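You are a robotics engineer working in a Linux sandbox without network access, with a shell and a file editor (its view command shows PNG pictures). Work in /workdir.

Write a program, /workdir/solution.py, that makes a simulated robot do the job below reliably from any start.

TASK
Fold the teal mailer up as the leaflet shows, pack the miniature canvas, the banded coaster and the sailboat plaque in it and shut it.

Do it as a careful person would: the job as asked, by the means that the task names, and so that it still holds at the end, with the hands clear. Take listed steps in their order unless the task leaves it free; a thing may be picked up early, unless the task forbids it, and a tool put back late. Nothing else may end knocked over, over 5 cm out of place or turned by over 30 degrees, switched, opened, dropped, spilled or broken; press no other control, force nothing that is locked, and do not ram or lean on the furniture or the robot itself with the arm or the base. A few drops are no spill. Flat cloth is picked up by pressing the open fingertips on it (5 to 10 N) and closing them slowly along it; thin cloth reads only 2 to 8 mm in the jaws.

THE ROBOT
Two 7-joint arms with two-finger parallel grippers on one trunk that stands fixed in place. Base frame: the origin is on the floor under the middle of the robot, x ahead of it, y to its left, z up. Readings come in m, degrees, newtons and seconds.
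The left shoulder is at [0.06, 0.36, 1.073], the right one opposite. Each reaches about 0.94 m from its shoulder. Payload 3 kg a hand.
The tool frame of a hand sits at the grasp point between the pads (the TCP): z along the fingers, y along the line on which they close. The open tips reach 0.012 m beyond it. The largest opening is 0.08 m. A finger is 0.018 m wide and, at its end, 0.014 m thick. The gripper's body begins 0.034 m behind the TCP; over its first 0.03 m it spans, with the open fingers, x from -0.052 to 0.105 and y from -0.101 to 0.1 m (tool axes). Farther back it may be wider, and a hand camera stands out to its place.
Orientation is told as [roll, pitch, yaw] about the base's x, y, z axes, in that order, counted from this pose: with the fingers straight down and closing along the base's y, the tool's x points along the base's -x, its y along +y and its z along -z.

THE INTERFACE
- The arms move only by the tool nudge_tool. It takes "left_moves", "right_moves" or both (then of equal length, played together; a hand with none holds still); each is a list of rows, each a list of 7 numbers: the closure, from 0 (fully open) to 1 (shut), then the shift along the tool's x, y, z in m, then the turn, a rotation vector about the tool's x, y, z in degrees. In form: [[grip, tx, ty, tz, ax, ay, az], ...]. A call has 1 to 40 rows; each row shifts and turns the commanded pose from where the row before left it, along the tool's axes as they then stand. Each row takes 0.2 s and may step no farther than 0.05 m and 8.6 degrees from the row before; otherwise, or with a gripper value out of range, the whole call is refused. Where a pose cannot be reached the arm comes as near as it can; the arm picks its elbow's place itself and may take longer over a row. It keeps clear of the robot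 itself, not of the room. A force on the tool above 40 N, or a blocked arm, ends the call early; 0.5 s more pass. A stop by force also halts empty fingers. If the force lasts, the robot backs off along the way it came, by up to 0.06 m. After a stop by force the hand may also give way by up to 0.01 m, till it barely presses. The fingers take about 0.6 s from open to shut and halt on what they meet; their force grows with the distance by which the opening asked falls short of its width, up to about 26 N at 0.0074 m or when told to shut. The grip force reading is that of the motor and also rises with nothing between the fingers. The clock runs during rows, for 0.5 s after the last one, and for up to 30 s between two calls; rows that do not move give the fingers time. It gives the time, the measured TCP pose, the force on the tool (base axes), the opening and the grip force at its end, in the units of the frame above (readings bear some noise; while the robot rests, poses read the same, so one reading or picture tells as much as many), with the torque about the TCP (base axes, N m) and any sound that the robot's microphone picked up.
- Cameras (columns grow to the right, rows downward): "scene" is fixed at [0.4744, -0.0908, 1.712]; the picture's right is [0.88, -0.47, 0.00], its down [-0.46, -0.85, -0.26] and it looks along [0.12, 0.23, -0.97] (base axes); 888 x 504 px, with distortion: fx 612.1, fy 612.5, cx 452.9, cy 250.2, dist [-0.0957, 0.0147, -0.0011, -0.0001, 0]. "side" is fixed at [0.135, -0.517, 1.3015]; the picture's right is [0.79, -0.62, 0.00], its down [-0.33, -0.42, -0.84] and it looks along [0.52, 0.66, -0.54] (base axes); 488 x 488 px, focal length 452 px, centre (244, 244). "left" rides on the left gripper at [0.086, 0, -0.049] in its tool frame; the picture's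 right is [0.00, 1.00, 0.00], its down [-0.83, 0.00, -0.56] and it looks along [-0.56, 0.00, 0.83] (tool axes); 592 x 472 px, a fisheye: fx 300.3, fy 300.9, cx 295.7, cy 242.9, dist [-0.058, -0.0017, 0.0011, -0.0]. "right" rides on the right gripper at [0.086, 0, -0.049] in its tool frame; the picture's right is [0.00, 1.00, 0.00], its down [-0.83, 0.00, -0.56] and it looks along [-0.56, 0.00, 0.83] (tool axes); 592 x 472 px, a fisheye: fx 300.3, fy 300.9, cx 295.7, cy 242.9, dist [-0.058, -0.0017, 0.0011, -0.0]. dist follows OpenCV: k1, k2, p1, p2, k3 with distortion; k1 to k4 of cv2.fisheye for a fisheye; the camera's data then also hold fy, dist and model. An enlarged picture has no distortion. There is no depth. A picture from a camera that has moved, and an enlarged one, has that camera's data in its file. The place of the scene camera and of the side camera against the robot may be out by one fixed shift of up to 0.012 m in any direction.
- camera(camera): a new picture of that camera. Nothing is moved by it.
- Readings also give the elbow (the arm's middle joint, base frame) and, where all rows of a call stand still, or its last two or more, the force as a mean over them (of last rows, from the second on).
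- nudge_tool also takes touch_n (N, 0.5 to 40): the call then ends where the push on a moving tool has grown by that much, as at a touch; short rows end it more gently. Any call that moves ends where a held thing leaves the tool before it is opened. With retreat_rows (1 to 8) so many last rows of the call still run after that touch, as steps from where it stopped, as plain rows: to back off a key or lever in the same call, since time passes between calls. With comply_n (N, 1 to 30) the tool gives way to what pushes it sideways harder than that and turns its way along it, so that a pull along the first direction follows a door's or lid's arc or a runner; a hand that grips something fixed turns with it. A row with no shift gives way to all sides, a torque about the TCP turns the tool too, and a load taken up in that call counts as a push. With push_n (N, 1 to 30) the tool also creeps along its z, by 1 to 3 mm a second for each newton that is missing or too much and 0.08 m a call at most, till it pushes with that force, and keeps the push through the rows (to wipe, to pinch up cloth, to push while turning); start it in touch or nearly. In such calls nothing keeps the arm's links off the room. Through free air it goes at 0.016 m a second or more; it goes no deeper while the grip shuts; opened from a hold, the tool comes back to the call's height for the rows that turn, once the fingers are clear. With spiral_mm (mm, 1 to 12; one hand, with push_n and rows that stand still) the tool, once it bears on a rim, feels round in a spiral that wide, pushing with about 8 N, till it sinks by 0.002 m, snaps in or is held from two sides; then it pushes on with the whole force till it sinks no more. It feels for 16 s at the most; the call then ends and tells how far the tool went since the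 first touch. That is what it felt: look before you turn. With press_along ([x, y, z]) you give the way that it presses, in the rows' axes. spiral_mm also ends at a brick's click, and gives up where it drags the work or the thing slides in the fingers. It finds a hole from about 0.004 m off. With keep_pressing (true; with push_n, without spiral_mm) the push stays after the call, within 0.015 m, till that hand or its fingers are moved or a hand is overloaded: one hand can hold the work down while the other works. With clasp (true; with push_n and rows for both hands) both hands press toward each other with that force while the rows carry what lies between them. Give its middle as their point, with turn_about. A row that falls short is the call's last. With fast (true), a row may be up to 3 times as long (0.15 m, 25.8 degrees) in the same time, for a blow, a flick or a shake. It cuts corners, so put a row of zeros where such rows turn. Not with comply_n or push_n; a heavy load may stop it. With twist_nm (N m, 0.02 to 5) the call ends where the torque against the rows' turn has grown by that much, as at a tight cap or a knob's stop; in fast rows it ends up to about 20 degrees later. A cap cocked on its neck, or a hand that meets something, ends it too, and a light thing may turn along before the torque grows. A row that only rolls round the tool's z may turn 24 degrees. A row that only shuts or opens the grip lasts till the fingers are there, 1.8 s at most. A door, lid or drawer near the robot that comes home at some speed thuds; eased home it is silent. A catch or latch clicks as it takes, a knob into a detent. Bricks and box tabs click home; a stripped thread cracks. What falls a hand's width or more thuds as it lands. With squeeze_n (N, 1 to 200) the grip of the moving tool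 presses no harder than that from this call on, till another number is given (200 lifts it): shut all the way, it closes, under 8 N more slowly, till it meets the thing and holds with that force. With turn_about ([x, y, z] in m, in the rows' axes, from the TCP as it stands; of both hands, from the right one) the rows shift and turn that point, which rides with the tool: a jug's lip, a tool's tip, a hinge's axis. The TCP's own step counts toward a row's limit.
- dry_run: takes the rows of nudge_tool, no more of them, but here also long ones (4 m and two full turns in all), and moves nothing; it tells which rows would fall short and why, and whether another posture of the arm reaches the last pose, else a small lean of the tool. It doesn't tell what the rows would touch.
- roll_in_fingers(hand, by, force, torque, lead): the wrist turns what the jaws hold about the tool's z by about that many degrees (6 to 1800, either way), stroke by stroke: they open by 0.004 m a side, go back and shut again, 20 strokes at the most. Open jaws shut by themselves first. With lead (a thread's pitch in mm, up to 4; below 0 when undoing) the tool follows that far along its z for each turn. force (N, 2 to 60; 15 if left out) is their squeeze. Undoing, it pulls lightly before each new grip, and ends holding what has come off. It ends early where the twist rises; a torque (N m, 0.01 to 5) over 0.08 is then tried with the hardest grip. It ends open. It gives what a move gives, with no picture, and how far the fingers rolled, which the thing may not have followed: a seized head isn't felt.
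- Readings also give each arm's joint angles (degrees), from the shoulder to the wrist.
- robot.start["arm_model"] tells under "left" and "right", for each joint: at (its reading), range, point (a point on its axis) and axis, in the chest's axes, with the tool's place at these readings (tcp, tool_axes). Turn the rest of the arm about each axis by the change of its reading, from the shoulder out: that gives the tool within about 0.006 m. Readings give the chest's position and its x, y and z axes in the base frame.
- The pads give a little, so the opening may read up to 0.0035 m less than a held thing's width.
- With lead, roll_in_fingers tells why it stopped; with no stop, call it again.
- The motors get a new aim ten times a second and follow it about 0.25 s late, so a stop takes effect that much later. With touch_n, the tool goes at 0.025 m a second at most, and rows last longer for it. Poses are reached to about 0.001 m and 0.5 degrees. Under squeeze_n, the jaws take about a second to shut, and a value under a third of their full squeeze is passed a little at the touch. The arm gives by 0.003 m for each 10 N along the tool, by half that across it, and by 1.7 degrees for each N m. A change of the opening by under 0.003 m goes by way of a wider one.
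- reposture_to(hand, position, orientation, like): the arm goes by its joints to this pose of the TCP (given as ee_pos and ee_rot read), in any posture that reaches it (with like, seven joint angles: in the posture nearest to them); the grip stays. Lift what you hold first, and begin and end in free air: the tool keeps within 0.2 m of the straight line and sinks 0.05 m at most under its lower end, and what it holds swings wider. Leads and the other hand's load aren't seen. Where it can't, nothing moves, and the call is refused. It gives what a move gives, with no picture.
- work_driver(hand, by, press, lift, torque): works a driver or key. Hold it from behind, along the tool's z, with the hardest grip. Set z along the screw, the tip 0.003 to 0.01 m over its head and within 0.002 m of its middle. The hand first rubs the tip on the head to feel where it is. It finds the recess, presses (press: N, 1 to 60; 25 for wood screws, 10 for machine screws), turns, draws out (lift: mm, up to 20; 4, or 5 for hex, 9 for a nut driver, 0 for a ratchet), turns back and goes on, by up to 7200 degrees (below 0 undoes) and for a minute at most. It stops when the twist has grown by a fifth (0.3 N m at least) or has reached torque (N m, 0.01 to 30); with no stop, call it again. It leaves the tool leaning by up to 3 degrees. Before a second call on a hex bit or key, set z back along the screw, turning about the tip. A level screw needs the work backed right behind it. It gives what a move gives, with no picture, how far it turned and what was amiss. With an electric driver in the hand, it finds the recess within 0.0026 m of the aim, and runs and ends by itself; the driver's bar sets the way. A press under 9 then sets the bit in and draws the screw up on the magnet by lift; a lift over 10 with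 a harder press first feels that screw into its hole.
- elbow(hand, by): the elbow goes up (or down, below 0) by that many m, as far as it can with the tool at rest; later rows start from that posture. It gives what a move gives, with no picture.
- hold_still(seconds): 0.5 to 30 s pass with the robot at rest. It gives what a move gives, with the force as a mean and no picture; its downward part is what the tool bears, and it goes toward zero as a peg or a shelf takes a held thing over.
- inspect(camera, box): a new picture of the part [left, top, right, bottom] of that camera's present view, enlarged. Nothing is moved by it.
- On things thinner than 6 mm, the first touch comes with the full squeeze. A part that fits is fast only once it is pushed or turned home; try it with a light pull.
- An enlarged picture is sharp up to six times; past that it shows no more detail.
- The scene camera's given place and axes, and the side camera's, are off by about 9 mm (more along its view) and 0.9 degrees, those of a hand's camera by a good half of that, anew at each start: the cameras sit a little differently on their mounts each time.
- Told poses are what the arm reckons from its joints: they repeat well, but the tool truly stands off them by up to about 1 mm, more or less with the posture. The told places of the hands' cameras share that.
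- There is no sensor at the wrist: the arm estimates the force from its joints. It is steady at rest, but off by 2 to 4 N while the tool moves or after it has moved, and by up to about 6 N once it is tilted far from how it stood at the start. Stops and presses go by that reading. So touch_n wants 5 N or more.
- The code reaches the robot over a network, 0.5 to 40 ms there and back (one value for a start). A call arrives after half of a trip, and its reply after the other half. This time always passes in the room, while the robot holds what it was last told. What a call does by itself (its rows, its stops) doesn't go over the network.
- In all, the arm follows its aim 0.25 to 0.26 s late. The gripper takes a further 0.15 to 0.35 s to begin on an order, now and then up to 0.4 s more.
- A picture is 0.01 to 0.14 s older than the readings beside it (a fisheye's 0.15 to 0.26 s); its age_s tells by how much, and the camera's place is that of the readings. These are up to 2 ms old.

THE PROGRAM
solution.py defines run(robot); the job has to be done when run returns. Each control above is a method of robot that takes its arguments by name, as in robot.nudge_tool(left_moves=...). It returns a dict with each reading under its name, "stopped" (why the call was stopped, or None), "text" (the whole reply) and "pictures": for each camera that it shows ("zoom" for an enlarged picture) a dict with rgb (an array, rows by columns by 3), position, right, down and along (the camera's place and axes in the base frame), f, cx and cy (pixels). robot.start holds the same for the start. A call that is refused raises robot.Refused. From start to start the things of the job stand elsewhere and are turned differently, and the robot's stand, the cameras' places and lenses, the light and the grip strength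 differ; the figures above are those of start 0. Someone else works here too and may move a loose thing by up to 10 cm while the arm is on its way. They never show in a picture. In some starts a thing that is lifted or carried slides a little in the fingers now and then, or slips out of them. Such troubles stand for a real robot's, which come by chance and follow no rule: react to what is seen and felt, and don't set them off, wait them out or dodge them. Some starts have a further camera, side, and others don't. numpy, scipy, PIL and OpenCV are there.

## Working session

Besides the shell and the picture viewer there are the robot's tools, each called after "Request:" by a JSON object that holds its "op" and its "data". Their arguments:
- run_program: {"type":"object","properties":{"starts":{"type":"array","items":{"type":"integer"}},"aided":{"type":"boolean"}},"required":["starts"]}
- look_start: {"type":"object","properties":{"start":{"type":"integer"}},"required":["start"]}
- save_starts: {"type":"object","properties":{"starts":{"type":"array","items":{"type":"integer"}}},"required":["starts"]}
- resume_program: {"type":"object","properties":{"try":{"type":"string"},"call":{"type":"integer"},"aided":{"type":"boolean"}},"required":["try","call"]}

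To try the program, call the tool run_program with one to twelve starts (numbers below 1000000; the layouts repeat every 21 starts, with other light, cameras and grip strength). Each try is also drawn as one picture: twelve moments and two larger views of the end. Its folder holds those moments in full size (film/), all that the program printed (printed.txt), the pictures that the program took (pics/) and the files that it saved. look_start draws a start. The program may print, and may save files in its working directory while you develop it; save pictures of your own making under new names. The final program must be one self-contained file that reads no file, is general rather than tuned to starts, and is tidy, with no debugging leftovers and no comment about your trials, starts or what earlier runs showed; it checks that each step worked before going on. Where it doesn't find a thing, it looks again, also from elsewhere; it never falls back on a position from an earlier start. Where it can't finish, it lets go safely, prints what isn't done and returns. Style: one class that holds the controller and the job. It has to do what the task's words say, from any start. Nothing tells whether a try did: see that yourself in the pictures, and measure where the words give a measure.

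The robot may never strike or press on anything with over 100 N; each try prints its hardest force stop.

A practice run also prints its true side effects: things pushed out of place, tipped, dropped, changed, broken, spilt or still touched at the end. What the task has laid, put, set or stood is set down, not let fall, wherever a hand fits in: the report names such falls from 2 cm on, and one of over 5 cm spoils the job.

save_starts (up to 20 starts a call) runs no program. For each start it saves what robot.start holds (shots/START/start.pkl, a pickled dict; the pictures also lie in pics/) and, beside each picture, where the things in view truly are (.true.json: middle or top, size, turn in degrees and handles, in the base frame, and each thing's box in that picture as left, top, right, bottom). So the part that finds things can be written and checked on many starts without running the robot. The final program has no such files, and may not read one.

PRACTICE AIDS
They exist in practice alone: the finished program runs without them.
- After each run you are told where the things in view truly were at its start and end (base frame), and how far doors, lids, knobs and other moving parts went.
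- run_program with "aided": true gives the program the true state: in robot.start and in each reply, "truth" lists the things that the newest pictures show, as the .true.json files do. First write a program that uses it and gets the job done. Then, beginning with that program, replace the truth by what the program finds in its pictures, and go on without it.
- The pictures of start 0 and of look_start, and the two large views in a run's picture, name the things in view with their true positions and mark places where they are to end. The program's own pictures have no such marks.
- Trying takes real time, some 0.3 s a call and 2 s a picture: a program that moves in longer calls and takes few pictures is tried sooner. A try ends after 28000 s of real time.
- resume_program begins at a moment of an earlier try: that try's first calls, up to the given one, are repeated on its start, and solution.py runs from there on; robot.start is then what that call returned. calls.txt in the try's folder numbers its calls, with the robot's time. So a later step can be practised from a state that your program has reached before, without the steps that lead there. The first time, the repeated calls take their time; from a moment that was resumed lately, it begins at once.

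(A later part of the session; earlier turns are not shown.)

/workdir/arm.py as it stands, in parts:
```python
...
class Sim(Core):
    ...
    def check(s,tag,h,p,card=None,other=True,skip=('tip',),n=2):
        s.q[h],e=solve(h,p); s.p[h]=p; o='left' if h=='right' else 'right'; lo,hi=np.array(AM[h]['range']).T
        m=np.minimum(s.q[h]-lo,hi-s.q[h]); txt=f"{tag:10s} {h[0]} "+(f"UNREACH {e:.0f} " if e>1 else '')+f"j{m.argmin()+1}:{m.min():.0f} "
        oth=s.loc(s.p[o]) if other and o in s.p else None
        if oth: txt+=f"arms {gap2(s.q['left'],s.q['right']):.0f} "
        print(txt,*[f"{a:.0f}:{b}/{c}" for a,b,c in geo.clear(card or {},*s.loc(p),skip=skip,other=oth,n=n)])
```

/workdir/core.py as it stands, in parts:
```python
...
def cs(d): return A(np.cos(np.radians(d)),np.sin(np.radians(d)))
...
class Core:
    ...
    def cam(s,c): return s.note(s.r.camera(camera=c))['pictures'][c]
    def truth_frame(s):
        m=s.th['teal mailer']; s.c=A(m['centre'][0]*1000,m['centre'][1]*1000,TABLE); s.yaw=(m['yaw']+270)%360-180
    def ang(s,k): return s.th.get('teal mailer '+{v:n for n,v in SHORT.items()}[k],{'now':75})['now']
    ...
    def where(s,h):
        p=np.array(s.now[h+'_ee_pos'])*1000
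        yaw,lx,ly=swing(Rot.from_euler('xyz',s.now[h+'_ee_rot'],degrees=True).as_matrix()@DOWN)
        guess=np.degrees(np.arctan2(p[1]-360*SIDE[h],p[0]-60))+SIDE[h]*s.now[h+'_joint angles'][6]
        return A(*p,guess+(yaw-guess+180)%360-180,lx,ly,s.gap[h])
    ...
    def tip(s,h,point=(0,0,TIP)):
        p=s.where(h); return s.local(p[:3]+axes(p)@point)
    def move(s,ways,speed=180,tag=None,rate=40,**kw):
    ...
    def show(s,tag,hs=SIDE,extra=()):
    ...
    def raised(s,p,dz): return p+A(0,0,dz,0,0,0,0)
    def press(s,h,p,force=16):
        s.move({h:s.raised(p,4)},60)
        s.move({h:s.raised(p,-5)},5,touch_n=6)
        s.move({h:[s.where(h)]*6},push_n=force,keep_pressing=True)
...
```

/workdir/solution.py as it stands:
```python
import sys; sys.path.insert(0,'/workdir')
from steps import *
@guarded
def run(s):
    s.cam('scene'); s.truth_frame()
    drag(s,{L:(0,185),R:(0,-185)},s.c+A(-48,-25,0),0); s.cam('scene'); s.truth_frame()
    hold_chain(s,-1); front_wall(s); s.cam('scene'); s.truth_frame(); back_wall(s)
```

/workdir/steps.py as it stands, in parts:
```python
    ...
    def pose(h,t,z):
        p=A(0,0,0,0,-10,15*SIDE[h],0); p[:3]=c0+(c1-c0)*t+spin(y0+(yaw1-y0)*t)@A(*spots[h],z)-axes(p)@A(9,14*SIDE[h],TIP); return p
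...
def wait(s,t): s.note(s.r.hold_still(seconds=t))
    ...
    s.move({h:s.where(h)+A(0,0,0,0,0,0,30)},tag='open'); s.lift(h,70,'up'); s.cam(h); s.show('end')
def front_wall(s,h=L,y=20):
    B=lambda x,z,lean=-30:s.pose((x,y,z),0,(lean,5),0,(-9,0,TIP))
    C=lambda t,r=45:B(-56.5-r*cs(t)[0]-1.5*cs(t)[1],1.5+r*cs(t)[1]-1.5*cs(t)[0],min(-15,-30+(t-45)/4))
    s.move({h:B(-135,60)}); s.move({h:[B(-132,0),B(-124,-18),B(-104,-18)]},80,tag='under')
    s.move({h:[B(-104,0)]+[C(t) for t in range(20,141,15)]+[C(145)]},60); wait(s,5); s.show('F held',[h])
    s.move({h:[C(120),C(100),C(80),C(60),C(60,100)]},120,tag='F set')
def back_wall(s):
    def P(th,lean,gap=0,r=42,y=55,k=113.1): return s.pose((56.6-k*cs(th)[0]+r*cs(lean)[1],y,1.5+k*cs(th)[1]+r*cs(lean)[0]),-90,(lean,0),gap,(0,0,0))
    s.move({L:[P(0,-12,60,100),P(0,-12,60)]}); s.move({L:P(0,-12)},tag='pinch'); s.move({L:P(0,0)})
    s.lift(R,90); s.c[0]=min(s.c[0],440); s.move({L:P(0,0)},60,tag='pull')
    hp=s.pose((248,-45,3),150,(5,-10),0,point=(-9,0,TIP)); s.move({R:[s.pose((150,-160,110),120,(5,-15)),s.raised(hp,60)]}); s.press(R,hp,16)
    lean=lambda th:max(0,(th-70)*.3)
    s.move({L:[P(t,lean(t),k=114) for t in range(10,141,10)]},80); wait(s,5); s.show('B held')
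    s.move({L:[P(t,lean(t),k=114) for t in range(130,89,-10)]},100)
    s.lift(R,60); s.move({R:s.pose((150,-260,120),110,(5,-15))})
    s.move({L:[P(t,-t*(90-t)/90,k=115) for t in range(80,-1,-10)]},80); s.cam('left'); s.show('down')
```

Request:
{"op": "run_program", "data": {"starts": [29,11,21], "aided": true}}

```text
start 29: the program ran to its end; ended at 72 s after 33 calls; force stops 0; side effects: none; picture: runs/039_start29/film.png
truly, at the start (base frame, m): teal mailer middle [0.504, 0.18, 0.741], turned -89.0 degrees; miniature canvas middle [0.714, -0.089, 0.748], turned -118.0 degrees; teal mailer inside top [0.508, 0.181, 0.743], turned -89.0 degrees; banded coaster middle [0.514, -0.156, 0.748], turned 57.0 degrees; sailboat plaque middle [0.439, -0.141, 0.749], turned -77.0 degrees; teal mailer left back ear middle [0.586, 0.297, 0.741], turned to 0.0 degrees (shut 90.0, open 0.0); teal mailer left outer wall middle [0.502, 0.303, 0.741], turned to -0.0 degrees (shut 90.0, open 0.0); teal mailer left wall top middle [0.501, 0.335, 0.741], turned to 0.0 degrees (shut 90.0, open 0.0); teal mailer left inner wall middle [0.501, 0.367, 0.741], turned to 0.0 degrees (shut 90.0, open 0.0); teal mailer back wall middle [0.589, 0.182, 0.741], turned to -0.0 degrees (shut 90.0, open 0.0); teal mailer left front ear middle [0.418, 0.294, 0.741], turned to -0.0 degrees (shut 90.0, open 0.0); teal mailer left lid wing middle [0.672, 0.286, 0.741], turned to 0.0 degrees (shut 90.0, open 0.0); top knob middle [0.47, 0.464, 0.76], turned -90.0 degrees; teal mailer lid middle [0.673, 0.183, 0.741], turned to -0.0 degrees (shut 90.0, open 0.0); teal mailer front wall middle [0.418, 0.179, 0.741], turned to 0.0 degrees (shut 90.0, open 0.0); holed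 disc middle [0.635, 0.459, 0.75], turned -90.0 degrees
truly, at the end (base frame, m): teal mailer middle [0.531, 0.145, 0.742], turned -111.0 degrees; miniature canvas middle [0.714, -0.089, 0.748], turned -118.0 degrees; teal mailer inside top [0.535, 0.144, 0.743], turned -111.0 degrees; banded coaster middle [0.514, -0.156, 0.748], turned 57.0 degrees; sailboat plaque middle [0.439, -0.141, 0.749], turned -77.0 degrees; teal mailer front wall middle [0.451, 0.175, 0.742], turned to 0.9 degrees (shut 90.0, open 0.0); teal mailer left front ear middle [0.493, 0.282, 0.742], turned to 0.0 degrees (shut 90.0, open 0.0); teal mailer right front ear middle [0.412, 0.067, 0.742], turned to 1.2 degrees (shut 90.0, open 0.0); teal mailer left outer wall middle [0.574, 0.26, 0.742], turned to -0.0 degrees (shut 90.0, open 0.0); teal mailer right inner wall middle [0.466, -0.03, 0.742], turned to 0.0 degrees (shut 90.0, open 0.0); teal mailer left wall top middle [0.585, 0.29, 0.742], turned to -0.0 degrees (shut 90.0, open 0.0); teal mailer right wall top middle [0.477, 0.0, 0.742], turned to -0.0 degrees (shut 90.0, open 0.0); teal mailer right outer wall middle [0.488, 0.03, 0.742], turned to 0.0 degrees (shut 90.0, open 0.0); teal mailer right back ear middle [0.57, 0.008, 0.742], turned to 1.1 degrees (shut 90.0, open 0.0); teal mailer left inner wall middle [0.597, 0.32, 0.742], turned to 0.2 degrees (shut 90.0, open 0.0); teal mailer back wall middle [0.611, 0.115, 0.742], turned to -0.0 degrees (shut 90.0, open 0.0)
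truly, parts that move: teal mailer left back ear turns from 90 (shut) to 0 (open) degrees: 0 at the start, 0 to 0 on the way, 0 at the end; teal mailer left outer wall turns from 90 (shut) to 0 (open) degrees: -0 at the start, -0.1 to -0 on the way, -0 at the end; teal mailer left wall top turns from 90 (shut) to 0 (open) degrees: 0 at the start, -0.2 to 0 on the way, -0 at the end; teal mailer left inner wall turns from 90 (shut) to 0 (open) degrees: 0 at the start, 0 to 0.2 on the way, 0.2 at the end; teal mailer back wall turns from 90 (shut) to 0 (open) degrees: -0 at the start, -0.1 to -0 on the way, -0 at the end; teal mailer left front ear turns from 90 (shut) to 0 (open) degrees: -0 at the start, -0 to -0 on the way, 0 at the end; teal mailer left lid wing turns from 90 (shut) to 0 (open) degrees: 0 at the start, 0 to 0.1 on the way, 0.1 at the end; teal mailer lid turns from 90 (shut) to 0 (open) degrees: -0 at the start, -0 to -0 on the way, 0 at the end
[8] drag |L [-34 148 5] F[ 1 6 10] op0.0 err[ 2.9 0.1 -2.2 0. -0.7 -0.7] |R [ -36 -191 5] F[ 7 1 18] op0.0 err[ 6.7 4.9 -2.7 0.2 -0.9 -0.1] | M[-39, -16, 2] -1/0
[9] up |L [-35 147 71] F[-2 3 0] op0.0 err[-1.5 -1. -4.2 0.2 0.4 0.4] |R [ -40 -192 66] F[ 1 1 -1] op0.0 err[-3.7 -1. -9.4 -0. 0.7 0.3] | M[-41, -17, 2] -1/0
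[22] under |L [-112 20 -23] F[-2 1 1] op0.0 | M[0, 1, 2] 0/0
[32] F held |L [-31 24 27] F[-7 9 2] op0.0 | F=3 Ro=7 Rt=9 Ri=3 eRF=4 eRB=4 M[70, -26, 45] -21/19
[34] F set |L [-115 17 83] F[0 0 0] op0.0 err[ 0.9 -3. -0.1 -0.4 0.6 0.5] | F=1 Ro=-0 Rt=-0 Ri=0 eRF=1 eRB=1 M[69, -18, 2] -20/0
[39] pinch |L [-63 55 32] F[-2 0 2] op0.0 | M[0, 0, 2] 0/0
[44] pull |L [-57 55 31] F[-1 1 0] op0.0 | M[86, 31, 2] 0/0
[63] B held |L [154 55 102] F[-1 2 0] op0.0 |R [256 -47 4] F[-2 -2 16] op0.0 | M[86, 32, 2] 0/0
[72] down |L [-58 55 31] F[-1 1 1] op0.0 |R [ 149 -260 119] F[-1 1 1] op0.0 | M[85, 32, 2] -1/0

start 11: the program ran to its end; ended at 19 s after 13 calls; force stops 0; side effects: mailer right inner is still touched; picture: runs/039_start11/film.png
truly, at the start (base frame, m): teal mailer middle [0.391, 0.138, 0.741], turned -91.0 degrees; miniature canvas middle [0.67, -0.128, 0.748], turned -156.0 degrees; teal mailer inside top [0.395, 0.138, 0.743], turned -91.0 degrees; banded coaster middle [0.64, -0.042, 0.748], turned 84.0 degrees; sailboat plaque middle [0.455, -0.146, 0.749], turned 91.0 degrees; teal mailer left back ear middle [0.478, 0.251, 0.741], turned to 0.0 degrees (shut 90.0, open 0.0); teal mailer left lid wing middle [0.564, 0.238, 0.741], turned to 0.0 degrees (shut 90.0, open 0.0); teal mailer left wall top middle [0.394, 0.293, 0.741], turned to 0.0 degrees (shut 90.0, open 0.0); teal mailer left outer wall middle [0.394, 0.261, 0.741], turned to -0.0 degrees (shut 90.0, open 0.0); teal mailer left inner wall middle [0.395, 0.325, 0.741], turned to 0.0 degrees (shut 90.0, open 0.0); teal mailer back wall middle [0.476, 0.136, 0.741], turned to -0.0 degrees (shut 90.0, open 0.0); teal mailer lid middle [0.56, 0.134, 0.741], turned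 to -0.0 degrees (shut 90.0, open 0.0); holed disc middle [0.535, 0.459, 0.75], turned -90.0 degrees; teal mailer tuck flap middle [0.64, 0.132, 0.741], turned to -0.0 degrees (shut 90.0, open 0.0); top knob middle [0.37, 0.464, 0.76], turned -90.0 degrees; teal mailer left front ear middle [0.309, 0.255, 0.741], turned to -0.0 degrees (shut 90.0, open 0.0)
truly, at the end (base frame, m): teal mailer middle [0.349, 0.119, 0.742], turned -90.0 degrees; miniature canvas middle [0.67, -0.128, 0.748], turned -156.0 degrees; teal mailer inside top [0.353, 0.119, 0.743], turned -90.0 degrees; banded coaster middle [0.64, -0.042, 0.748], turned 84.0 degrees; sailboat plaque middle [0.455, -0.146, 0.749], turned 91.0 degrees; teal mailer right inner wall middle [0.348, -0.067, 0.741], turned to 0.4 degrees (shut 90.0, open 0.0); teal mailer right wall top middle [0.348, -0.035, 0.741], turned to -0.4 degrees (shut 90.0, open 0.0); teal mailer right outer wall middle [0.348, -0.003, 0.741], turned to -0.0 degrees (shut 90.0, open 0.0); teal mailer left front ear middle [0.266, 0.235, 0.742], turned to 0.1 degrees (shut 90.0, open 0.0); teal mailer left outer wall middle [0.35, 0.242, 0.742], turned to 0.0 degrees (shut 90.0, open 0.0); teal mailer left wall top middle [0.35, 0.274, 0.742], turned to -0.2 degrees (shut 90.0, open 0.0); teal mailer right back ear middle [0.432, 0.004, 0.742], turned to 0.1 degrees (shut 90.0, open 0.0); teal mailer right front ear middle [0.264, 0.005, 0.742], turned to 0.0 degrees (shut 90.0, open 0.0); teal mailer left inner wall middle [0.351, 0.306, 0.742], turned to 0.2 degrees (shut 90.0, open 0.0); teal mailer front wall middle [0.264, 0.12, 0.742], turned to 0.1 degrees (shut 90.0, open 0.0); teal mailer left back ear middle [0.434, 0.234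, 0.742], turned to 0.0 degrees (shut 90.0, open 0.0)
truly, parts that move: teal mailer left back ear turns from 90 (shut) to 0 (open) degrees: 0 at the start, 0 to 0 on the way, 0 at the end; teal mailer left lid wing turns from 90 (shut) to 0 (open) degrees: 0 at the start, 0 to 0 on the way, 0 at the end; teal mailer left wall top turns from 90 (shut) to 0 (open) degrees: 0 at the start, -0.2 to 0 on the way, -0.2 at the end; teal mailer left outer wall turns from 90 (shut) to 0 (open) degrees: -0 at the start, -0 to -0 on the way, 0 at the end; teal mailer left inner wall turns from 90 (shut) to 0 (open) degrees: 0 at the start, 0 to 0.2 on the way, 0.2 at the end; teal mailer back wall turns from 90 (shut) to 0 (open) degrees: -0 at the start, -0 to -0 on the way, -0 at the end; teal mailer lid turns from 90 (shut) to 0 (open) degrees: -0 at the start, -0 to -0 on the way, -0 at the end; teal mailer tuck flap turns from 90 (shut) to 0 (open) degrees: -0 at the start, -0 to -0 on the way, -0 at the end
[8] drag |L [-40 146 6] F[ 3 3 11] op0.0 err[ 2.5 -0.2 -2.1 -0.1 -0.1 0.1] |R [ -30 -193 5] F[ 6 2 16] op0.0 err[ 5.6 4.1 -2.5 -0.1 -1. -0.3] | M[-40, -19, 2] 1/0
[9] up |L [-41 145 72] F[ 0 -2 0] op0.0 err[-1.6 -0.4 -3.8 0. 0.4 0.3] |R [ -34 -196 67] F[-1 -1 -1] op0.0 err[-3.3 -2.4 -8.4 -0.1 0.7 0.3] | M[-42, -20, 2] 1/0
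[19] None |L [-46 114 66] F[-1 -1 -1] op0.0 err[99.2 95.8 11.8 -0.2 13. 6.8] | M[0, 0, 2] 0/0 left hand out of reach, approached as far as the arm can: row 3 (row 3: joint 5 at its end (1 is at the shoulder); short by 0.032 m and 4.0 degrees)
STOPPED

start 21: the program ran to its end; ended at 66 s after 33 calls; force stops 5, the hardest at 53 N; side effects: none; picture: runs/039_start21/film.png
truly, at the start (base frame, m): teal mailer middle [0.53, 0.16, 0.741], turned -85.0 degrees; miniature canvas middle [0.781, -0.11, 0.748], turned -43.0 degrees; teal mailer inside top [0.534, 0.16, 0.743], turned -85.0 degrees; banded coaster middle [0.53, -0.142, 0.748], turned 116.0 degrees; sailboat plaque middle [0.678, -0.086, 0.749], turned -98.0 degrees; teal mailer left outer wall middle [0.52, 0.282, 0.741], turned to -0.0 degrees (shut 90.0, open 0.0); teal mailer left wall top middle [0.517, 0.314, 0.741], turned to 0.0 degrees (shut 90.0, open 0.0); teal mailer left front ear middle [0.437, 0.267, 0.741], turned to -0.0 degrees (shut 90.0, open 0.0); teal mailer left inner wall middle [0.515, 0.346, 0.741], turned to 0.0 degrees (shut 90.0, open 0.0); teal mailer left back ear middle [0.604, 0.282, 0.741], turned to 0.0 degrees (shut 90.0, open 0.0); teal mailer front wall middle [0.445, 0.153, 0.741], turned to 0.0 degrees (shut 90.0, open 0.0); teal mailer back wall middle [0.616, 0.167, 0.741], turned to -0.0 degrees (shut 90.0, open 0.0); top knob middle [0.47, 0.464, 0.76], turned -90.0 degrees; teal mailer left lid wing middle [0.691, 0.277, 0.741], turned to 0.0 degrees (shut 90.0, open 0.0); teal mailer lid middle [0.699, 0.174, 0.741], turned to -0.0 degrees (shut 90.0, open 0.0); spacer tube middle [0.47, 0.538, 0.787], turned -90.0 degrees
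truly, at the end (base frame, m): teal mailer middle [0.5, 0.149, 0.742], turned -91.0 degrees; miniature canvas middle [0.781, -0.11, 0.748], turned -43.0 degrees; teal mailer inside top [0.504, 0.149, 0.743], turned -91.0 degrees; banded coaster middle [0.53, -0.142, 0.748], turned 116.0 degrees; sailboat plaque middle [0.678, -0.086, 0.749], turned -98.0 degrees; teal mailer front wall middle [0.415, 0.15, 0.742], turned to 0.0 degrees (shut 90.0, open 0.0); teal mailer left front ear middle [0.418, 0.265, 0.742], turned to 0.0 degrees (shut 90.0, open 0.0); teal mailer left outer wall middle [0.503, 0.271, 0.742], turned to 0.0 degrees (shut 90.0, open 0.0); teal mailer left wall top middle [0.503, 0.304, 0.742], turned to -0.2 degrees (shut 90.0, open 0.0); teal mailer right front ear middle [0.414, 0.035, 0.742], turned to 0.0 degrees (shut 90.0, open 0.0); teal mailer right inner wall middle [0.497, -0.038, 0.742], turned to 0.1 degrees (shut 90.0, open 0.0); teal mailer left inner wall middle [0.504, 0.335, 0.742], turned to 0.2 degrees (shut 90.0, open 0.0); teal mailer right wall top middle [0.497, -0.006, 0.742], turned to -0.1 degrees (shut 90.0, open 0.0); teal mailer right back ear middle [0.582, 0.032, 0.742], turned to 0.1 degrees (shut 90.0, open 0.0); teal mailer right outer wall middle [0.498, 0.026, 0.742], turned to 0.0 degrees (shut 90.0, open 0.0); teal mailer back wall middle [0.586, 0.147, 0.742], turned to -0.0 degrees (shut 90.0, open 0.0)
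truly, parts that move: teal mailer left outer wall turns from 90 (shut) to 0 (open) degrees: -0 at the start, -0 to -0 on the way, 0 at the end; teal mailer left wall top turns from 90 (shut) to 0 (open) degrees: 0 at the start, -0.2 to 0 on the way, -0.2 at the end; teal mailer left front ear turns from 90 (shut) to 0 (open) degrees: -0 at the start, -0 to -0 on the way, 0 at the end; teal mailer left inner wall turns from 90 (shut) to 0 (open) degrees: 0 at the start, 0 to 0.2 on the way, 0.2 at the end; teal mailer left back ear turns from 90 (shut) to 0 (open) degrees: 0 at the start, 0 to 0 on the way, 0 at the end; teal mailer front wall turns from 90 (shut) to 0 (open) degrees: 0 at the start, 0 to 0.1 on the way, 0 at the end; teal mailer back wall turns from 90 (shut) to 0 (open) degrees: -0 at the start, -0 to -0 on the way, -0 at the end; teal mailer left lid wing turns from 90 (shut) to 0 (open) degrees: 0 at the start, 0 to 0 on the way, 0 at the end
[8] drag |L [-24 150 5] F[ 4 4 10] op0.0 err[ 2. 0.9 -2.1 -0.1 -0.3 -0.5] |R [ -49 -188 5] F[ 6 0 17] op0.0 err[ 6.5 4.6 -2.8 -0.3 -1.1 -0.4] | M[-40, -14, 2] -4/0
[9] up |L [-26 148 72] F[2 0 1] op0.0 err[-1.3 -2.4 -3.6 0.1 0.4 0.4] |R [ -53 -190 65] F[ 2 0 -1] op0.0 err[-3.8 -1.5 -9.5 -0. 0.8 0.3] | M[-41, -14, 2] -5/0
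[22] under |L [-118 19 -23] F[-21 4 -6] op0.0 err[-5.8 -0.7 -0.9 -0.4 0.5 0. ] | M[1, 2, 2] 0/0
[23] None |L [-118 17 -23] F[-7 -1 3] op13.4 err[-91.9 -3. -49.8 -0.2 -13.9 0.1] | M[1, 2, 2] 0/0 stopped in row 2 (left hand): the force on the tool passed its limit at 52 N (the readings are from after the stop); the commanded pose is now the mea
[29] F held |L [-118 20 -22] F[-5 6 0] op0.2 | M[1, 2, 2] 0/0
[30] F set |L [-118 20 -22] F[-5 2 -2] op0.1 err[ -2.4 0.3 -105.5 -0.3 -0.5 0.2] | M[1, 2, 2] 0/0 stopped in row 2 (left hand): the force on the tool passed its limit at 41 N (the readings are from after the stop); the commanded pose is now the mea
[31] None |L [-124 4 -20] F[ 1 2 -1] op34.7 err[-63.6 -49.3 -51.1 82.2 -11.8 6.9] | M[0, 0, 2] 0/0 stopped in row 3 (left hand): the force on the tool passed its limit at 53 N (the readings are from after the stop); the commanded pose is now the mea
[32] pinch |L [-127 2 -18] F[-6 -5 -4] op10.4 err[-65.6 -51.3 -49.4 64.2 -7.5 6.8] | M[0, 0, 2] 1/0 stopped in row 4 (left hand): the force on the tool passed its limit at 51 N (the readings are from after the stop); the commanded pose is now the mea
[33] None |L [-126 10 -17] F[-4 -1 -2] op0.0 err[-72.5 -43.5 -48.9 54.2 -15. 6.4] | M[1, 0, 2] 0/0 stopped in row 3 (left hand): the force on the tool passed its limit at 53 N (the readings are from after the stop); the commanded pose is now the mea
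[37] pull |L [-57 56 31] F[-1 1 0] op0.0 | M[61, 3, 2] -1/0
[56] B held |L [154 55 102] F[-3 0 2] op0.0 |R [257 -49 4] F[-1 -5 15] op0.0 | M[62, 4, 2] -1/0
[66] down |L [-59 55 31] F[-1 0 1] op0.0 |R [ 150 -259 120] F[ 2 0 -1] op0.0 | M[60, 5, 2] -1/0
```

```bash
cd /workdir
ls runs; grep -l "press_along" runs/*/solution.py; for r in 005 006; do echo == $r; cat runs/${r}_*/solution.py | cut -c1-200 | head -30; cut -c1-200 runs/${r}_*/printed.txt | head -14; done
```

```text
003_start5
004_start8
005_start8
006_start8
007_start8
008_start8
009_start8
010_start8
011_start8
012_start16
013_start8
014_start16
015_start2
016_start2
017_start8
018_start8
019_start8
020_start8
021_start8
022_start8
023_start8
024_start8
025_start8
026_start8
027_start8
028_start8
029_start8
030_start8
031_start8
032_start8
033_start8
034_start8
035_start8
036_start8
037_start8
038_start8
039_start11
039_start21
039_start29
== 005
import sys; sys.path.insert(0,'/workdir')
from lib import *
import pickle
def run(robot):
    d=Dev(robot); d.frame(); pics={}
    Rl=d.M@rot_of([0,25,0])
    d.go(left=(d.P(60,0,330),Rl),tag='look')
    pics['top']=d.cam('left')
    for i,(x,y) in enumerate([(0,130),(0,-130),(190,0),(50,0)]):
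        pics[f'z{i}']=d.zoom('left',d.P(x,y,0),0.13 if i<3 else 0.25)
    Rr=Rv([1,0,0],56)@rot_of([0,0,90])
    T=A(0.5,0.15,0.86)
    d.go(left=(T,rot_of([0,0,90]),0.5),right=(T+A(0,-0.16,0.055),Rr,0),tag='pose')
    pics['a0']=d.zoom('right',T+A(0,0,0.05),0.13)
    pics['a1']=d.zoom('right',T+A(0,0,0.015),0.05)
    d.go(left=(T,rot_of([0,0,90]),1),tag='shut')
    pics['a2']=d.zoom('right',T+A(0,0,0.015),0.05)
    d.go(left=(T,rot_of([0,0,0]),1),tag='turn')
    pics['b0']=d.zoom('right',T+A(0,0,0.05),0.13)
    pics['b1']=d.zoom('right',T+A(0,0,0.015),0.05)
    pics['s']=d.zoom('side',T+A(0,0,0.08),0.2)
    pickle.dump(pics,open('pics.pkl','wb'))
    # how commanded pose carries over
    d.go(left=(d.P(0,0,30),d.M@R0,1),tag='over')
    d.go(left=(d.P(0,0,5),d.M@R0,1),touch_n=6,step=0.004,tag='touch')
    d.go(left=d.cmd['left'],tag='still')
    for k in range(4):
        p,R=d.cmd['left']; d.go(left=(p-A(0,0,0.001),R),tag='press')
    d.go(left=d.cmd['left'],tag='still')
    d.go(left=(d.P(0,0,30),d.M@R0,1),tag='over')
[1.4] look | L [60.0, -0.1, 330.2] err [0.0, -0.1, 0.2] 0.2d F [1.0, 0.9, 0.9] op 80.0
       | M [0.0, 0.0, 1.0] yaw -89.0 tilt 0
[4.8] pose | L [-4.3, -29.6, 120.1] err [0.2, 0.3, 0.1] 0.3d F [-1.0, -1.4, 0.6] op 40.0 | R [-7.6, -189.9, 174.9] err [-0.3, 0.0, -0.1] 0.3d F [1.2, -1.9, -0.1] op 80.0
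       | M [0.0, 0.0, 1.0] yaw -89.0 tilt 0
[6.0] shut | L [-4.6, -29.6, 120.1] err [-0.1, 0.3, 0.1] 0.3d F [-1.9, 0.5, 1.7] op 0.0
       | M [0.0, 0.0, 1.0] yaw -89.0 tilt 0
[9.0] turn | L [-4.7, -30.0, 120.3] err [-0.2, -0.1, 0.3] 0.2d F [-0.1, -0.8, 0.7] op 0.0
       | M [0.0, 0.0, 1.0] yaw -89.0 tilt 0
[10.3] over | L [0.6, -0.9, 30.5] err [0.6, -0.9, 0.5] 0.3d F [0.8, -2.6, 2.1] op 0.0
       | M [0.0, 0.0, 1.0] yaw -89.0 tilt 0
[12.0] touch | L [0.1, -0.0, 15.8] err [0.1, -0.0, 10.8] 0.3d F [-0.0, -0.3, 0.7] op 0.0 stopped in row 6 (left hand): the force on the tool changed by as much as was asked; the commanded pose now lie
       | M [0.0, 0.0, 1.0] yaw -89.0 tilt 0
[12.8] still | L [0.1, -0.0, 15.8] err [0.0, 0.0, 0.0] 0.0d F [-0.1, -0.5, 0.5] op 0.0
       | M [0.0, 0.0, 1.0] yaw -89.0 tilt 0
== 006
import sys; sys.path.insert(0,'/workdir')
from lib import *
def run(robot):
    d=Dev(robot); d.frame()
    RL=d.M@Rv([1,0,0],-20)@rot_of([0,0,-90]); RR=d.M@rot_of([0,0,90])
    d.go(left=(d.P(0,55,40),RL,1),right=(d.P(0,-236,40),RR,1),tag='over')
    d.go(left=(d.P(0,55,12),RL),right=(d.P(0,-236,18),RR),step=0.008,tag='hold')
    d.cam('side')
    d.go(right=(d.P(0,-236,5),RR),touch_n=5,step=0.003,tag='table')
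    z=d.loc(d.pose('right')[0])[2]+0.6
    d.go(right=(d.P(0,-236,z),RR),tag='up')
    d.go(right=(d.P(0,-210,z),RR),touch_n=5,step=0.002,tag='edge')
    y=d.loc(d.pose('right')[0])[1]
    d.go(right=(d.P(0,y+1.5,z),RR),tag='push')
    r=-y-9-93.3-1.5
    for a in (5,10,20,30):
        d.go(right=(d.P(0,-93.3-9-r*np.cos(np.radians(a)),z+r*np.sin(np.radians(a))),RR),step=0.005,tag=f'arc{a}')
        if a in(10,30): d.zoom('side',d.P(0,-150,20),0.15)
    p=d.loc(d.cmd['right'][0])
    d.go(right=(d.P(0,-250,p[2]),RR),tag='release')
    d.note(robot.hold_still(seconds=3)); d.show('wait')
[3.1] over | L [0.5, 54.5, 40.2] err [0.5, -0.5, 0.2] 0.3d F [-0.0, -0.9, -0.1] op 0.0 | R [0.3, -235.6, 40.0] err [0.3, 0.4, 0.0] 0.2d F [-0.3, -1.4, -0.1] op 0.0
       | M [0.0, 0.0, 1.0] yaw -89.0 tilt 0
[4.4] hold | L [0.7, 54.4, 17.5] err [0.7, -0.6, 5.5] 0.1d F [-5.3, -0.1, 14.0] op 0.0 | R [0.1, -235.9, 18.8] err [0.1, 0.1, 0.8] 0.2d F [1.0, -0.7, 2.4] op 0.0
       | M [0.0, 0.0, 1.0] yaw -89.0 tilt 0
[5.8] table | R [0.1, -236.1, 12.4] err [0.1, -0.1, 7.4] 0.1d F [-1.0, -0.4, 2.5] op 0.0 stopped in row 4 (right hand): the force on the tool changed by as much as was asked; the commanded pose now li
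       | M [0.0, 0.0, 1.0] yaw -89.0 tilt 0
[6.5] up | R [0.2, -236.1, 12.3] err [0.2, -0.1, -0.7] 0.2d F [-0.7, 0.0, 2.4] op 0.0
       | M [0.0, 0.0, 1.0] yaw -89.0 tilt 0
[9.3] edge | R [0.1, -217.8, 12.4] err [0.1, -7.8, -0.6] 0.2d F [-1.1, -0.1, 0.0] op 0.0 stopped in row 11 (right hand): the force on the tool changed by as much as was asked; the commanded pose now l
       | M [1.0, 6.0, 1.0] yaw -89.0 tilt 0
[10.0] push | R [0.1, -217.1, 13.2] err [0.1, -0.8, 0.2] 0.3d F [1.1, -1.4, 1.0] op 0.0
       | M [1.0, 6.0, 1.0] yaw -89.0 tilt 0
[10.9] arc5 | R [-0.3, -216.3, 23.3] err [-0.3, -0.4, 0.4] 0.3d F [0.7, -0.6, -0.1] op 0.0
       | M [1.0, 7.0, 2.0] yaw -90.0 tilt 0
```

```bash
cd /workdir; python - <<'E'
s=open('steps.py').read()
a=s.index('def front_wall'); b=s.index('def back_wall')
s=s[:a]+'''def base_pose(s): return s.pose((62,-65,3),90,(0,-22),80,point=(9,0,TIP))
def front_tip(s,x,z,lean=0,y=40): return s.pose((x,y,z),0,(lean,0),0,(-9,0,TIP))
def front_arc(s,t,r=45): return front_tip(s,-56.5-r*cs(t)[0]-1.5*cs(t)[1],1.5+r*cs(t)[1]-1.5*cs(t)[0],-15)
def front_wall(s,h=L):
    B=lambda *a:front_tip(s,*a); C=lambda *a:front_arc(s,*a)
    s.move({h:B(-95,40),R:s.raised(base_pose(s),50)}); s.press(R,base_pose(s),22)
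    s.move({h:B(-95,7)},60); s.move({h:B(-95,-2)},5,touch_n=6,tag='top'); z=s.tip(h)[2]-3
    s.move({h:[B(-95,z+9),B(-122,z+9),B(-122,z+0.7)]},60,tag='down')
    s.move({h:[s.where(h)]*9},push_n=8,press_along=[-1,0,0],tag='edge')
    for t0,t1 in ((0,20),(20,45),(45,70)):
        p=s.where(h); way=[p+B(-58*cs(t)[0],58*cs(t)[1])-B(-58*cs(t0)[0],58*cs(t0)[1]) for t in np.arange(t0+5,t1+1,5)]
        s.move({h:way},25,push_n=8 if t1<50 else 3,press_along=[-1,0,0],tag=f'arc{t1}')
    s.move({h:[C(72,48)]+[C(t) for t in range(85,141,15)]+[C(146)]},60); wait(s,5); s.show('F held',[h])
    s.move({h:[C(120),C(100),C(80),C(60),C(60,100)]},120,tag='F set')
'''+s[b:]
open('steps.py','w').write(s)
E
cat > t.py <<'E'
from arm import *
from steps import *
for c in ((500,160),(400,140)):
  s=Sim(c,0); s.check('hold',R,base_pose(s),dict(F=146))
  s.check('low',L,front_tip(s,-122,1),{})
  for t in (72,110,146): s.check(str(t),L,front_arc(s,t),dict(F=t))
E
python t.py
cat > solution.py <<'E'
import sys; sys.path.insert(0,'/workdir')
from steps import *
@guarded
def run(s):
    s.cam('scene'); s.truth_frame()
    front_wall(s); s.cam('scene'); s.truth_frame()
    if s.ang('F')>60: back_wall(s)
E
```

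```text
hold       r j6:50  3:root+/F 7:cam/Ri
low        l j4:12 arms 76  18:neck+/F 18:neck-/F
72         l j7:3 arms 73  4:neck+/F 4:neck-/F
110        l j4:19 arms 62  10:body/other body 10:neck+/F
146        l j4:21 arms 56  1:body/other body 6:body/other bulge
hold       r j6:38  3:root+/F 7:cam/Ri
low        l j4:1 arms 72  18:neck+/F 18:neck-/F
72         l UNREACH 30 j7:0 arms 70  4:neck+/F 4:neck-/F
110        l UNREACH 23 j7:0 arms 58  10:body/other body 10:neck+/F
146        l UNREACH 12 j7:0 arms 52  1:body/other body 6:body/other bulge
```

Request:
{"op": "run_program", "data": {"starts": [11], "aided": true}}

```text
start 11: the program ran to its end; ended at 34 s after 16 calls; force stops 0; side effects: mailer is still touched; mailer back is still touched; mailer lid is still touched; picture: runs/040_start11/film.png
truly, at the start (base frame, m): teal mailer middle [0.391, 0.138, 0.741], turned -91.0 degrees; miniature canvas middle [0.67, -0.128, 0.748], turned -156.0 degrees; teal mailer inside top [0.395, 0.138, 0.743], turned -91.0 degrees; banded coaster middle [0.64, -0.042, 0.748], turned 84.0 degrees; sailboat plaque middle [0.455, -0.146, 0.749], turned 91.0 degrees; teal mailer left back ear middle [0.478, 0.251, 0.741], turned to 0.0 degrees (shut 90.0, open 0.0); teal mailer left lid wing middle [0.564, 0.238, 0.741], turned to 0.0 degrees (shut 90.0, open 0.0); teal mailer left wall top middle [0.394, 0.293, 0.741], turned to 0.0 degrees (shut 90.0, open 0.0); teal mailer left outer wall middle [0.394, 0.261, 0.741], turned to -0.0 degrees (shut 90.0, open 0.0); teal mailer left inner wall middle [0.395, 0.325, 0.741], turned to 0.0 degrees (shut 90.0, open 0.0); teal mailer back wall middle [0.476, 0.136, 0.741], turned to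 -0.0 degrees (shut 90.0, open 0.0); teal mailer lid middle [0.56, 0.134, 0.741], turned to -0.0 degrees (shut 90.0, open 0.0); holed disc middle [0.535, 0.459, 0.75], turned -90.0 degrees; teal mailer tuck flap middle [0.64, 0.132, 0.741], turned to -0.0 degrees (shut 90.0, open 0.0); top knob middle [0.37, 0.464, 0.76], turned -90.0 degrees; teal mailer left front ear middle [0.309, 0.255, 0.741], turned to -0.0 degrees (shut 90.0, open 0.0)
truly, at the end (base frame, m): teal mailer middle [0.393, 0.142, 0.741], turned -92.0 degrees; miniature canvas middle [0.67, -0.128, 0.748], turned -156.0 degrees; teal mailer inside top [0.397, 0.142, 0.743], turned -92.0 degrees; banded coaster middle [0.64, -0.042, 0.748], turned 84.0 degrees; sailboat plaque middle [0.455, -0.146, 0.749], turned 91.0 degrees; teal mailer right back ear middle [0.474, 0.025, 0.742], turned to 0.1 degrees (shut 90.0, open 0.0); teal mailer back wall middle [0.479, 0.139, 0.741], turned to -0.0 degrees (shut 90.0, open 0.0); teal mailer right outer wall middle [0.389, 0.02, 0.742], turned to 0.0 degrees (shut 90.0, open 0.0); teal mailer front wall middle [0.308, 0.145, 0.742], turned to 0.0 degrees (shut 90.0, open 0.0); teal mailer right wall top middle [0.388, -0.013, 0.742], turned to -0.0 degrees (shut 90.0, open 0.0); teal mailer right lid wing middle [0.56, 0.034, 0.742], turned to 0.1 degrees (shut 90.0, open 0.0); teal mailer lid middle [0.562, 0.137, 0.741], turned to 0.0 degrees (shut 90.0, open 0.0); teal mailer left front ear middle [0.313, 0.259, 0.742], turned to 0.0 degrees (shut 90.0, open 0.0); teal mailer right inner wall middle [0.387, -0.045, 0.742], turned to -0.0 degrees (shut 90.0, open 0.0); teal mailer right front ear middle [0.305, 0.03, 0.742], turned to 0.0 degrees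 (shut 90.0, open 0.0); teal mailer left back ear middle [0.481, 0.254, 0.742], turned to 0.0 degrees (shut 90.0, open 0.0)
truly, parts that move: teal mailer left back ear turns from 90 (shut) to 0 (open) degrees: 0 at the start, 0 to 0 on the way, 0 at the end; teal mailer left lid wing turns from 90 (shut) to 0 (open) degrees: 0 at the start, 0 to 0 on the way, 0 at the end; teal mailer left wall top turns from 90 (shut) to 0 (open) degrees: 0 at the start, 0 to 0 on the way, -0 at the end; teal mailer left outer wall turns from 90 (shut) to 0 (open) degrees: -0 at the start, -0 to -0 on the way, 0 at the end; teal mailer left inner wall turns from 90 (shut) to 0 (open) degrees: 0 at the start, 0 to 0 on the way, 0 at the end; teal mailer back wall turns from 90 (shut) to 0 (open) degrees: -0 at the start, -0 to -0 on the way, -0 at the end; teal mailer lid turns from 90 (shut) to 0 (open) degrees: -0 at the start, -0 to -0 on the way, 0 at the end; teal mailer tuck flap turns from 90 (shut) to 0 (open) degrees: -0 at the start, -0 to -0 on the way, -0 at the end
[11] top |L [-104 40 3] F[0 0 0] op0.0 err[-0.4 -0.1 5.1 -0.1 -0.1 0. ] | M[1, 3, 1] 0/0 stopped in row 7 (left hand): the force on the tool changed by as much as was asked; the commanded pose now lies on the row's line, as far along as th
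[13] down |L [-131 40 1] F[0 0 0] op0.0 | M[1, 3, 1] 0/0
[15] edge |L [-121 41 0] F[-8 0 0] op0.0 err[ 9.7 1.3 -0.9 0.3 0.3 -0.3] | M[2, 4, 1] -1/0
[17] arc20 |L [-116 40 20] F[-1 -1 -1] op0.0 | M[2, 4, 1] -1/0
[20] arc45 |L [-96 40 41] F[ 0 -1 0] op0.0 err[ 6.7 -0.5 0.2 0.1 0.1 -0. ] | M[2, 4, 1] -1/0
[22] arc70 |L [-73 40 55] F[-1 0 0] op0.0 | M[2, 4, 1] -1/0
[32] F held |L [-28 40 25] F[-2 -1 1] op0.0 | M[2, 4, 1] -1/0
[34] F set |L [-116 40 85] F[-1 -1 -1] op0.0 | M[2, 4, 1] -1/0
```

```bash
cd /workdir; python - <<'E'
s=open('steps.py').read()
a=s.index("    s.move({h:[s.where(h)]*9}"); b=s.index("    s.move({h:[C(72,48)]")
s=s[:a]+'''    p=s.where(h); arc=lambda t:p+B(-58*cs(t)[0],58*cs(t)[1])-B(-58,0)
    s.move({h:[p]*12+[arc(t) for t in (1,2,4,7,10,15,20,25,30,35,40,45)]},25,push_n=10,press_along=[-1,0,0],tag='arc'); s.cam(h)
    s.move({h:[C(50,52),C(60,50)]},40,tag='60')
'''+s[b:]
s=s.replace("def front_tip(s,x,z,lean=0,y=40)","def front_tip(s,x,z,lean=0,y=45)").replace("(62,-65,3)","(64,-68,3)")
open('steps.py','w').write(s)
E
```

```text
(no output)
```

Request:
{"op": "run_program", "data": {"starts": [11], "aided": true}}

```text
start 11: the program ran to its end; ended at 27 s after 13 calls; force stops 0; side effects: mailer is still touched; mailer back is still touched; mailer lid is still touched; picture: runs/041_start11/film.png
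truly, at the start (base frame, m): teal mailer middle [0.391, 0.138, 0.741], turned -91.0 degrees; miniature canvas middle [0.67, -0.128, 0.748], turned -156.0 degrees; teal mailer inside top [0.395, 0.138, 0.743], turned -91.0 degrees; banded coaster middle [0.64, -0.042, 0.748], turned 84.0 degrees; sailboat plaque middle [0.455, -0.146, 0.749], turned 91.0 degrees; teal mailer left back ear middle [0.478, 0.251, 0.741], turned to 0.0 degrees (shut 90.0, open 0.0); teal mailer left lid wing middle [0.564, 0.238, 0.741], turned to 0.0 degrees (shut 90.0, open 0.0); teal mailer left wall top middle [0.394, 0.293, 0.741], turned to 0.0 degrees (shut 90.0, open 0.0); teal mailer left outer wall middle [0.394, 0.261, 0.741], turned to -0.0 degrees (shut 90.0, open 0.0); teal mailer left inner wall middle [0.395, 0.325, 0.741], turned to 0.0 degrees (shut 90.0, open 0.0); teal mailer back wall middle [0.476, 0.136, 0.741], turned to -0.0 degrees (shut 90.0, open 0.0); teal mailer lid middle [0.56, 0.134, 0.741], turned to -0.0 degrees (shut 90.0, open 0.0); holed disc middle [0.535, 0.459, 0.75], turned -90.0 degrees; teal mailer tuck flap middle [0.64, 0.132, 0.741], turned to -0.0 degrees (shut 90.0, open 0.0); top knob middle [0.37, 0.464, 0.76], turned -90.0 degrees; teal mailer left front ear middle [0.309, 0.255, 0.741], turned to -0.0 degrees (shut 90.0, open 0.0)
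truly, at the end (base frame, m): teal mailer middle [0.394, 0.142, 0.741], turned -92.0 degrees; miniature canvas middle [0.67, -0.128, 0.748], turned -156.0 degrees; teal mailer inside top [0.398, 0.142, 0.743], turned -92.0 degrees; banded coaster middle [0.64, -0.042, 0.748], turned 84.0 degrees; sailboat plaque middle [0.455, -0.146, 0.749], turned 91.0 degrees; teal mailer right back ear middle [0.475, 0.025, 0.742], turned to 0.1 degrees (shut 90.0, open 0.0); teal mailer back wall middle [0.48, 0.139, 0.741], turned to -0.0 degrees (shut 90.0, open 0.0); teal mailer front wall middle [0.309, 0.145, 0.742], turned to 0.0 degrees (shut 90.0, open 0.0); teal mailer right outer wall middle [0.39, 0.02, 0.742], turned to 0.0 degrees (shut 90.0, open 0.0); teal mailer left front ear middle [0.314, 0.26, 0.742], turned to 0.0 degrees (shut 90.0, open 0.0); teal mailer left outer wall middle [0.398, 0.265, 0.742], turned to -0.0 degrees (shut 90.0, open 0.0); teal mailer right wall top middle [0.389, -0.012, 0.742], turned to -0.0 degrees (shut 90.0, open 0.0); teal mailer right lid wing middle [0.561, 0.033, 0.742], turned to 0.1 degrees (shut 90.0, open 0.0); teal mailer lid middle [0.564, 0.137, 0.742], turned to 0.0 degrees (shut 90.0, open 0.0); teal mailer left wall top middle [0.399, 0.297, 0.742], turned to -0.0 degrees (shut 90.0, open 0.0); teal mailer right inner wall middle [0.388, -0.044, 0.742], turned to -0.0 degrees (shut 90.0, open 0.0)
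truly, parts that move: teal mailer left back ear turns from 90 (shut) to 0 (open) degrees: 0 at the start, 0 to 0 on the way, 0 at the end; teal mailer left lid wing turns from 90 (shut) to 0 (open) degrees: 0 at the start, 0 to 0 on the way, 0 at the end; teal mailer left wall top turns from 90 (shut) to 0 (open) degrees: 0 at the start, 0 to 0 on the way, -0 at the end; teal mailer left outer wall turns from 90 (shut) to 0 (open) degrees: -0 at the start, -0 to 0.1 on the way, -0 at the end; teal mailer left inner wall turns from 90 (shut) to 0 (open) degrees: 0 at the start, 0 to 0 on the way, 0 at the end; teal mailer back wall turns from 90 (shut) to 0 (open) degrees: -0 at the start, -0 to -0 on the way, -0 at the end; teal mailer lid turns from 90 (shut) to 0 (open) degrees: -0 at the start, -0 to -0 on the way, 0 at the end; teal mailer tuck flap turns from 90 (shut) to 0 (open) degrees: -0 at the start, -0 to -0 on the way, -0 at the end
[12] top |L [-104 45 3] F[ 0 -1 -1] op0.0 err[-0. -0.2 5.1 -0.2 -0. -0.1] | M[1, 3, 2] 0/0 stopped in row 8 (left hand): the force on the tool changed by as much as was asked; the commanded pose now lies on the row's line, as far along as th
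[13] down |L [-131 45 1] F[-2 -1 0] op0.0 | M[1, 3, 2] 0/0
[20] arc |L [-89 46 41] F[0 0 0] op0.0 err[25.1 0.3 -0.7 -0.1 -0.1 0.3] | M[3, 4, 1] -1/0
[24] 60 |L [-92 45 42] F[-1 -2 0] op0.0 | M[3, 4, 1] -1/0
[27] None |L [-33 45 30] F[-1 -1 0] op0.0 err[-4.1 -0.1 4.6 -0.3 -0.1 -0.1] | M[3, 4, 1] -1/0 left hand out of reach, approached as far as the arm can: row 7 (row 7: the arm would meet the other arm; short by 0.006 m and 0.0 degrees)
STOPPED
```

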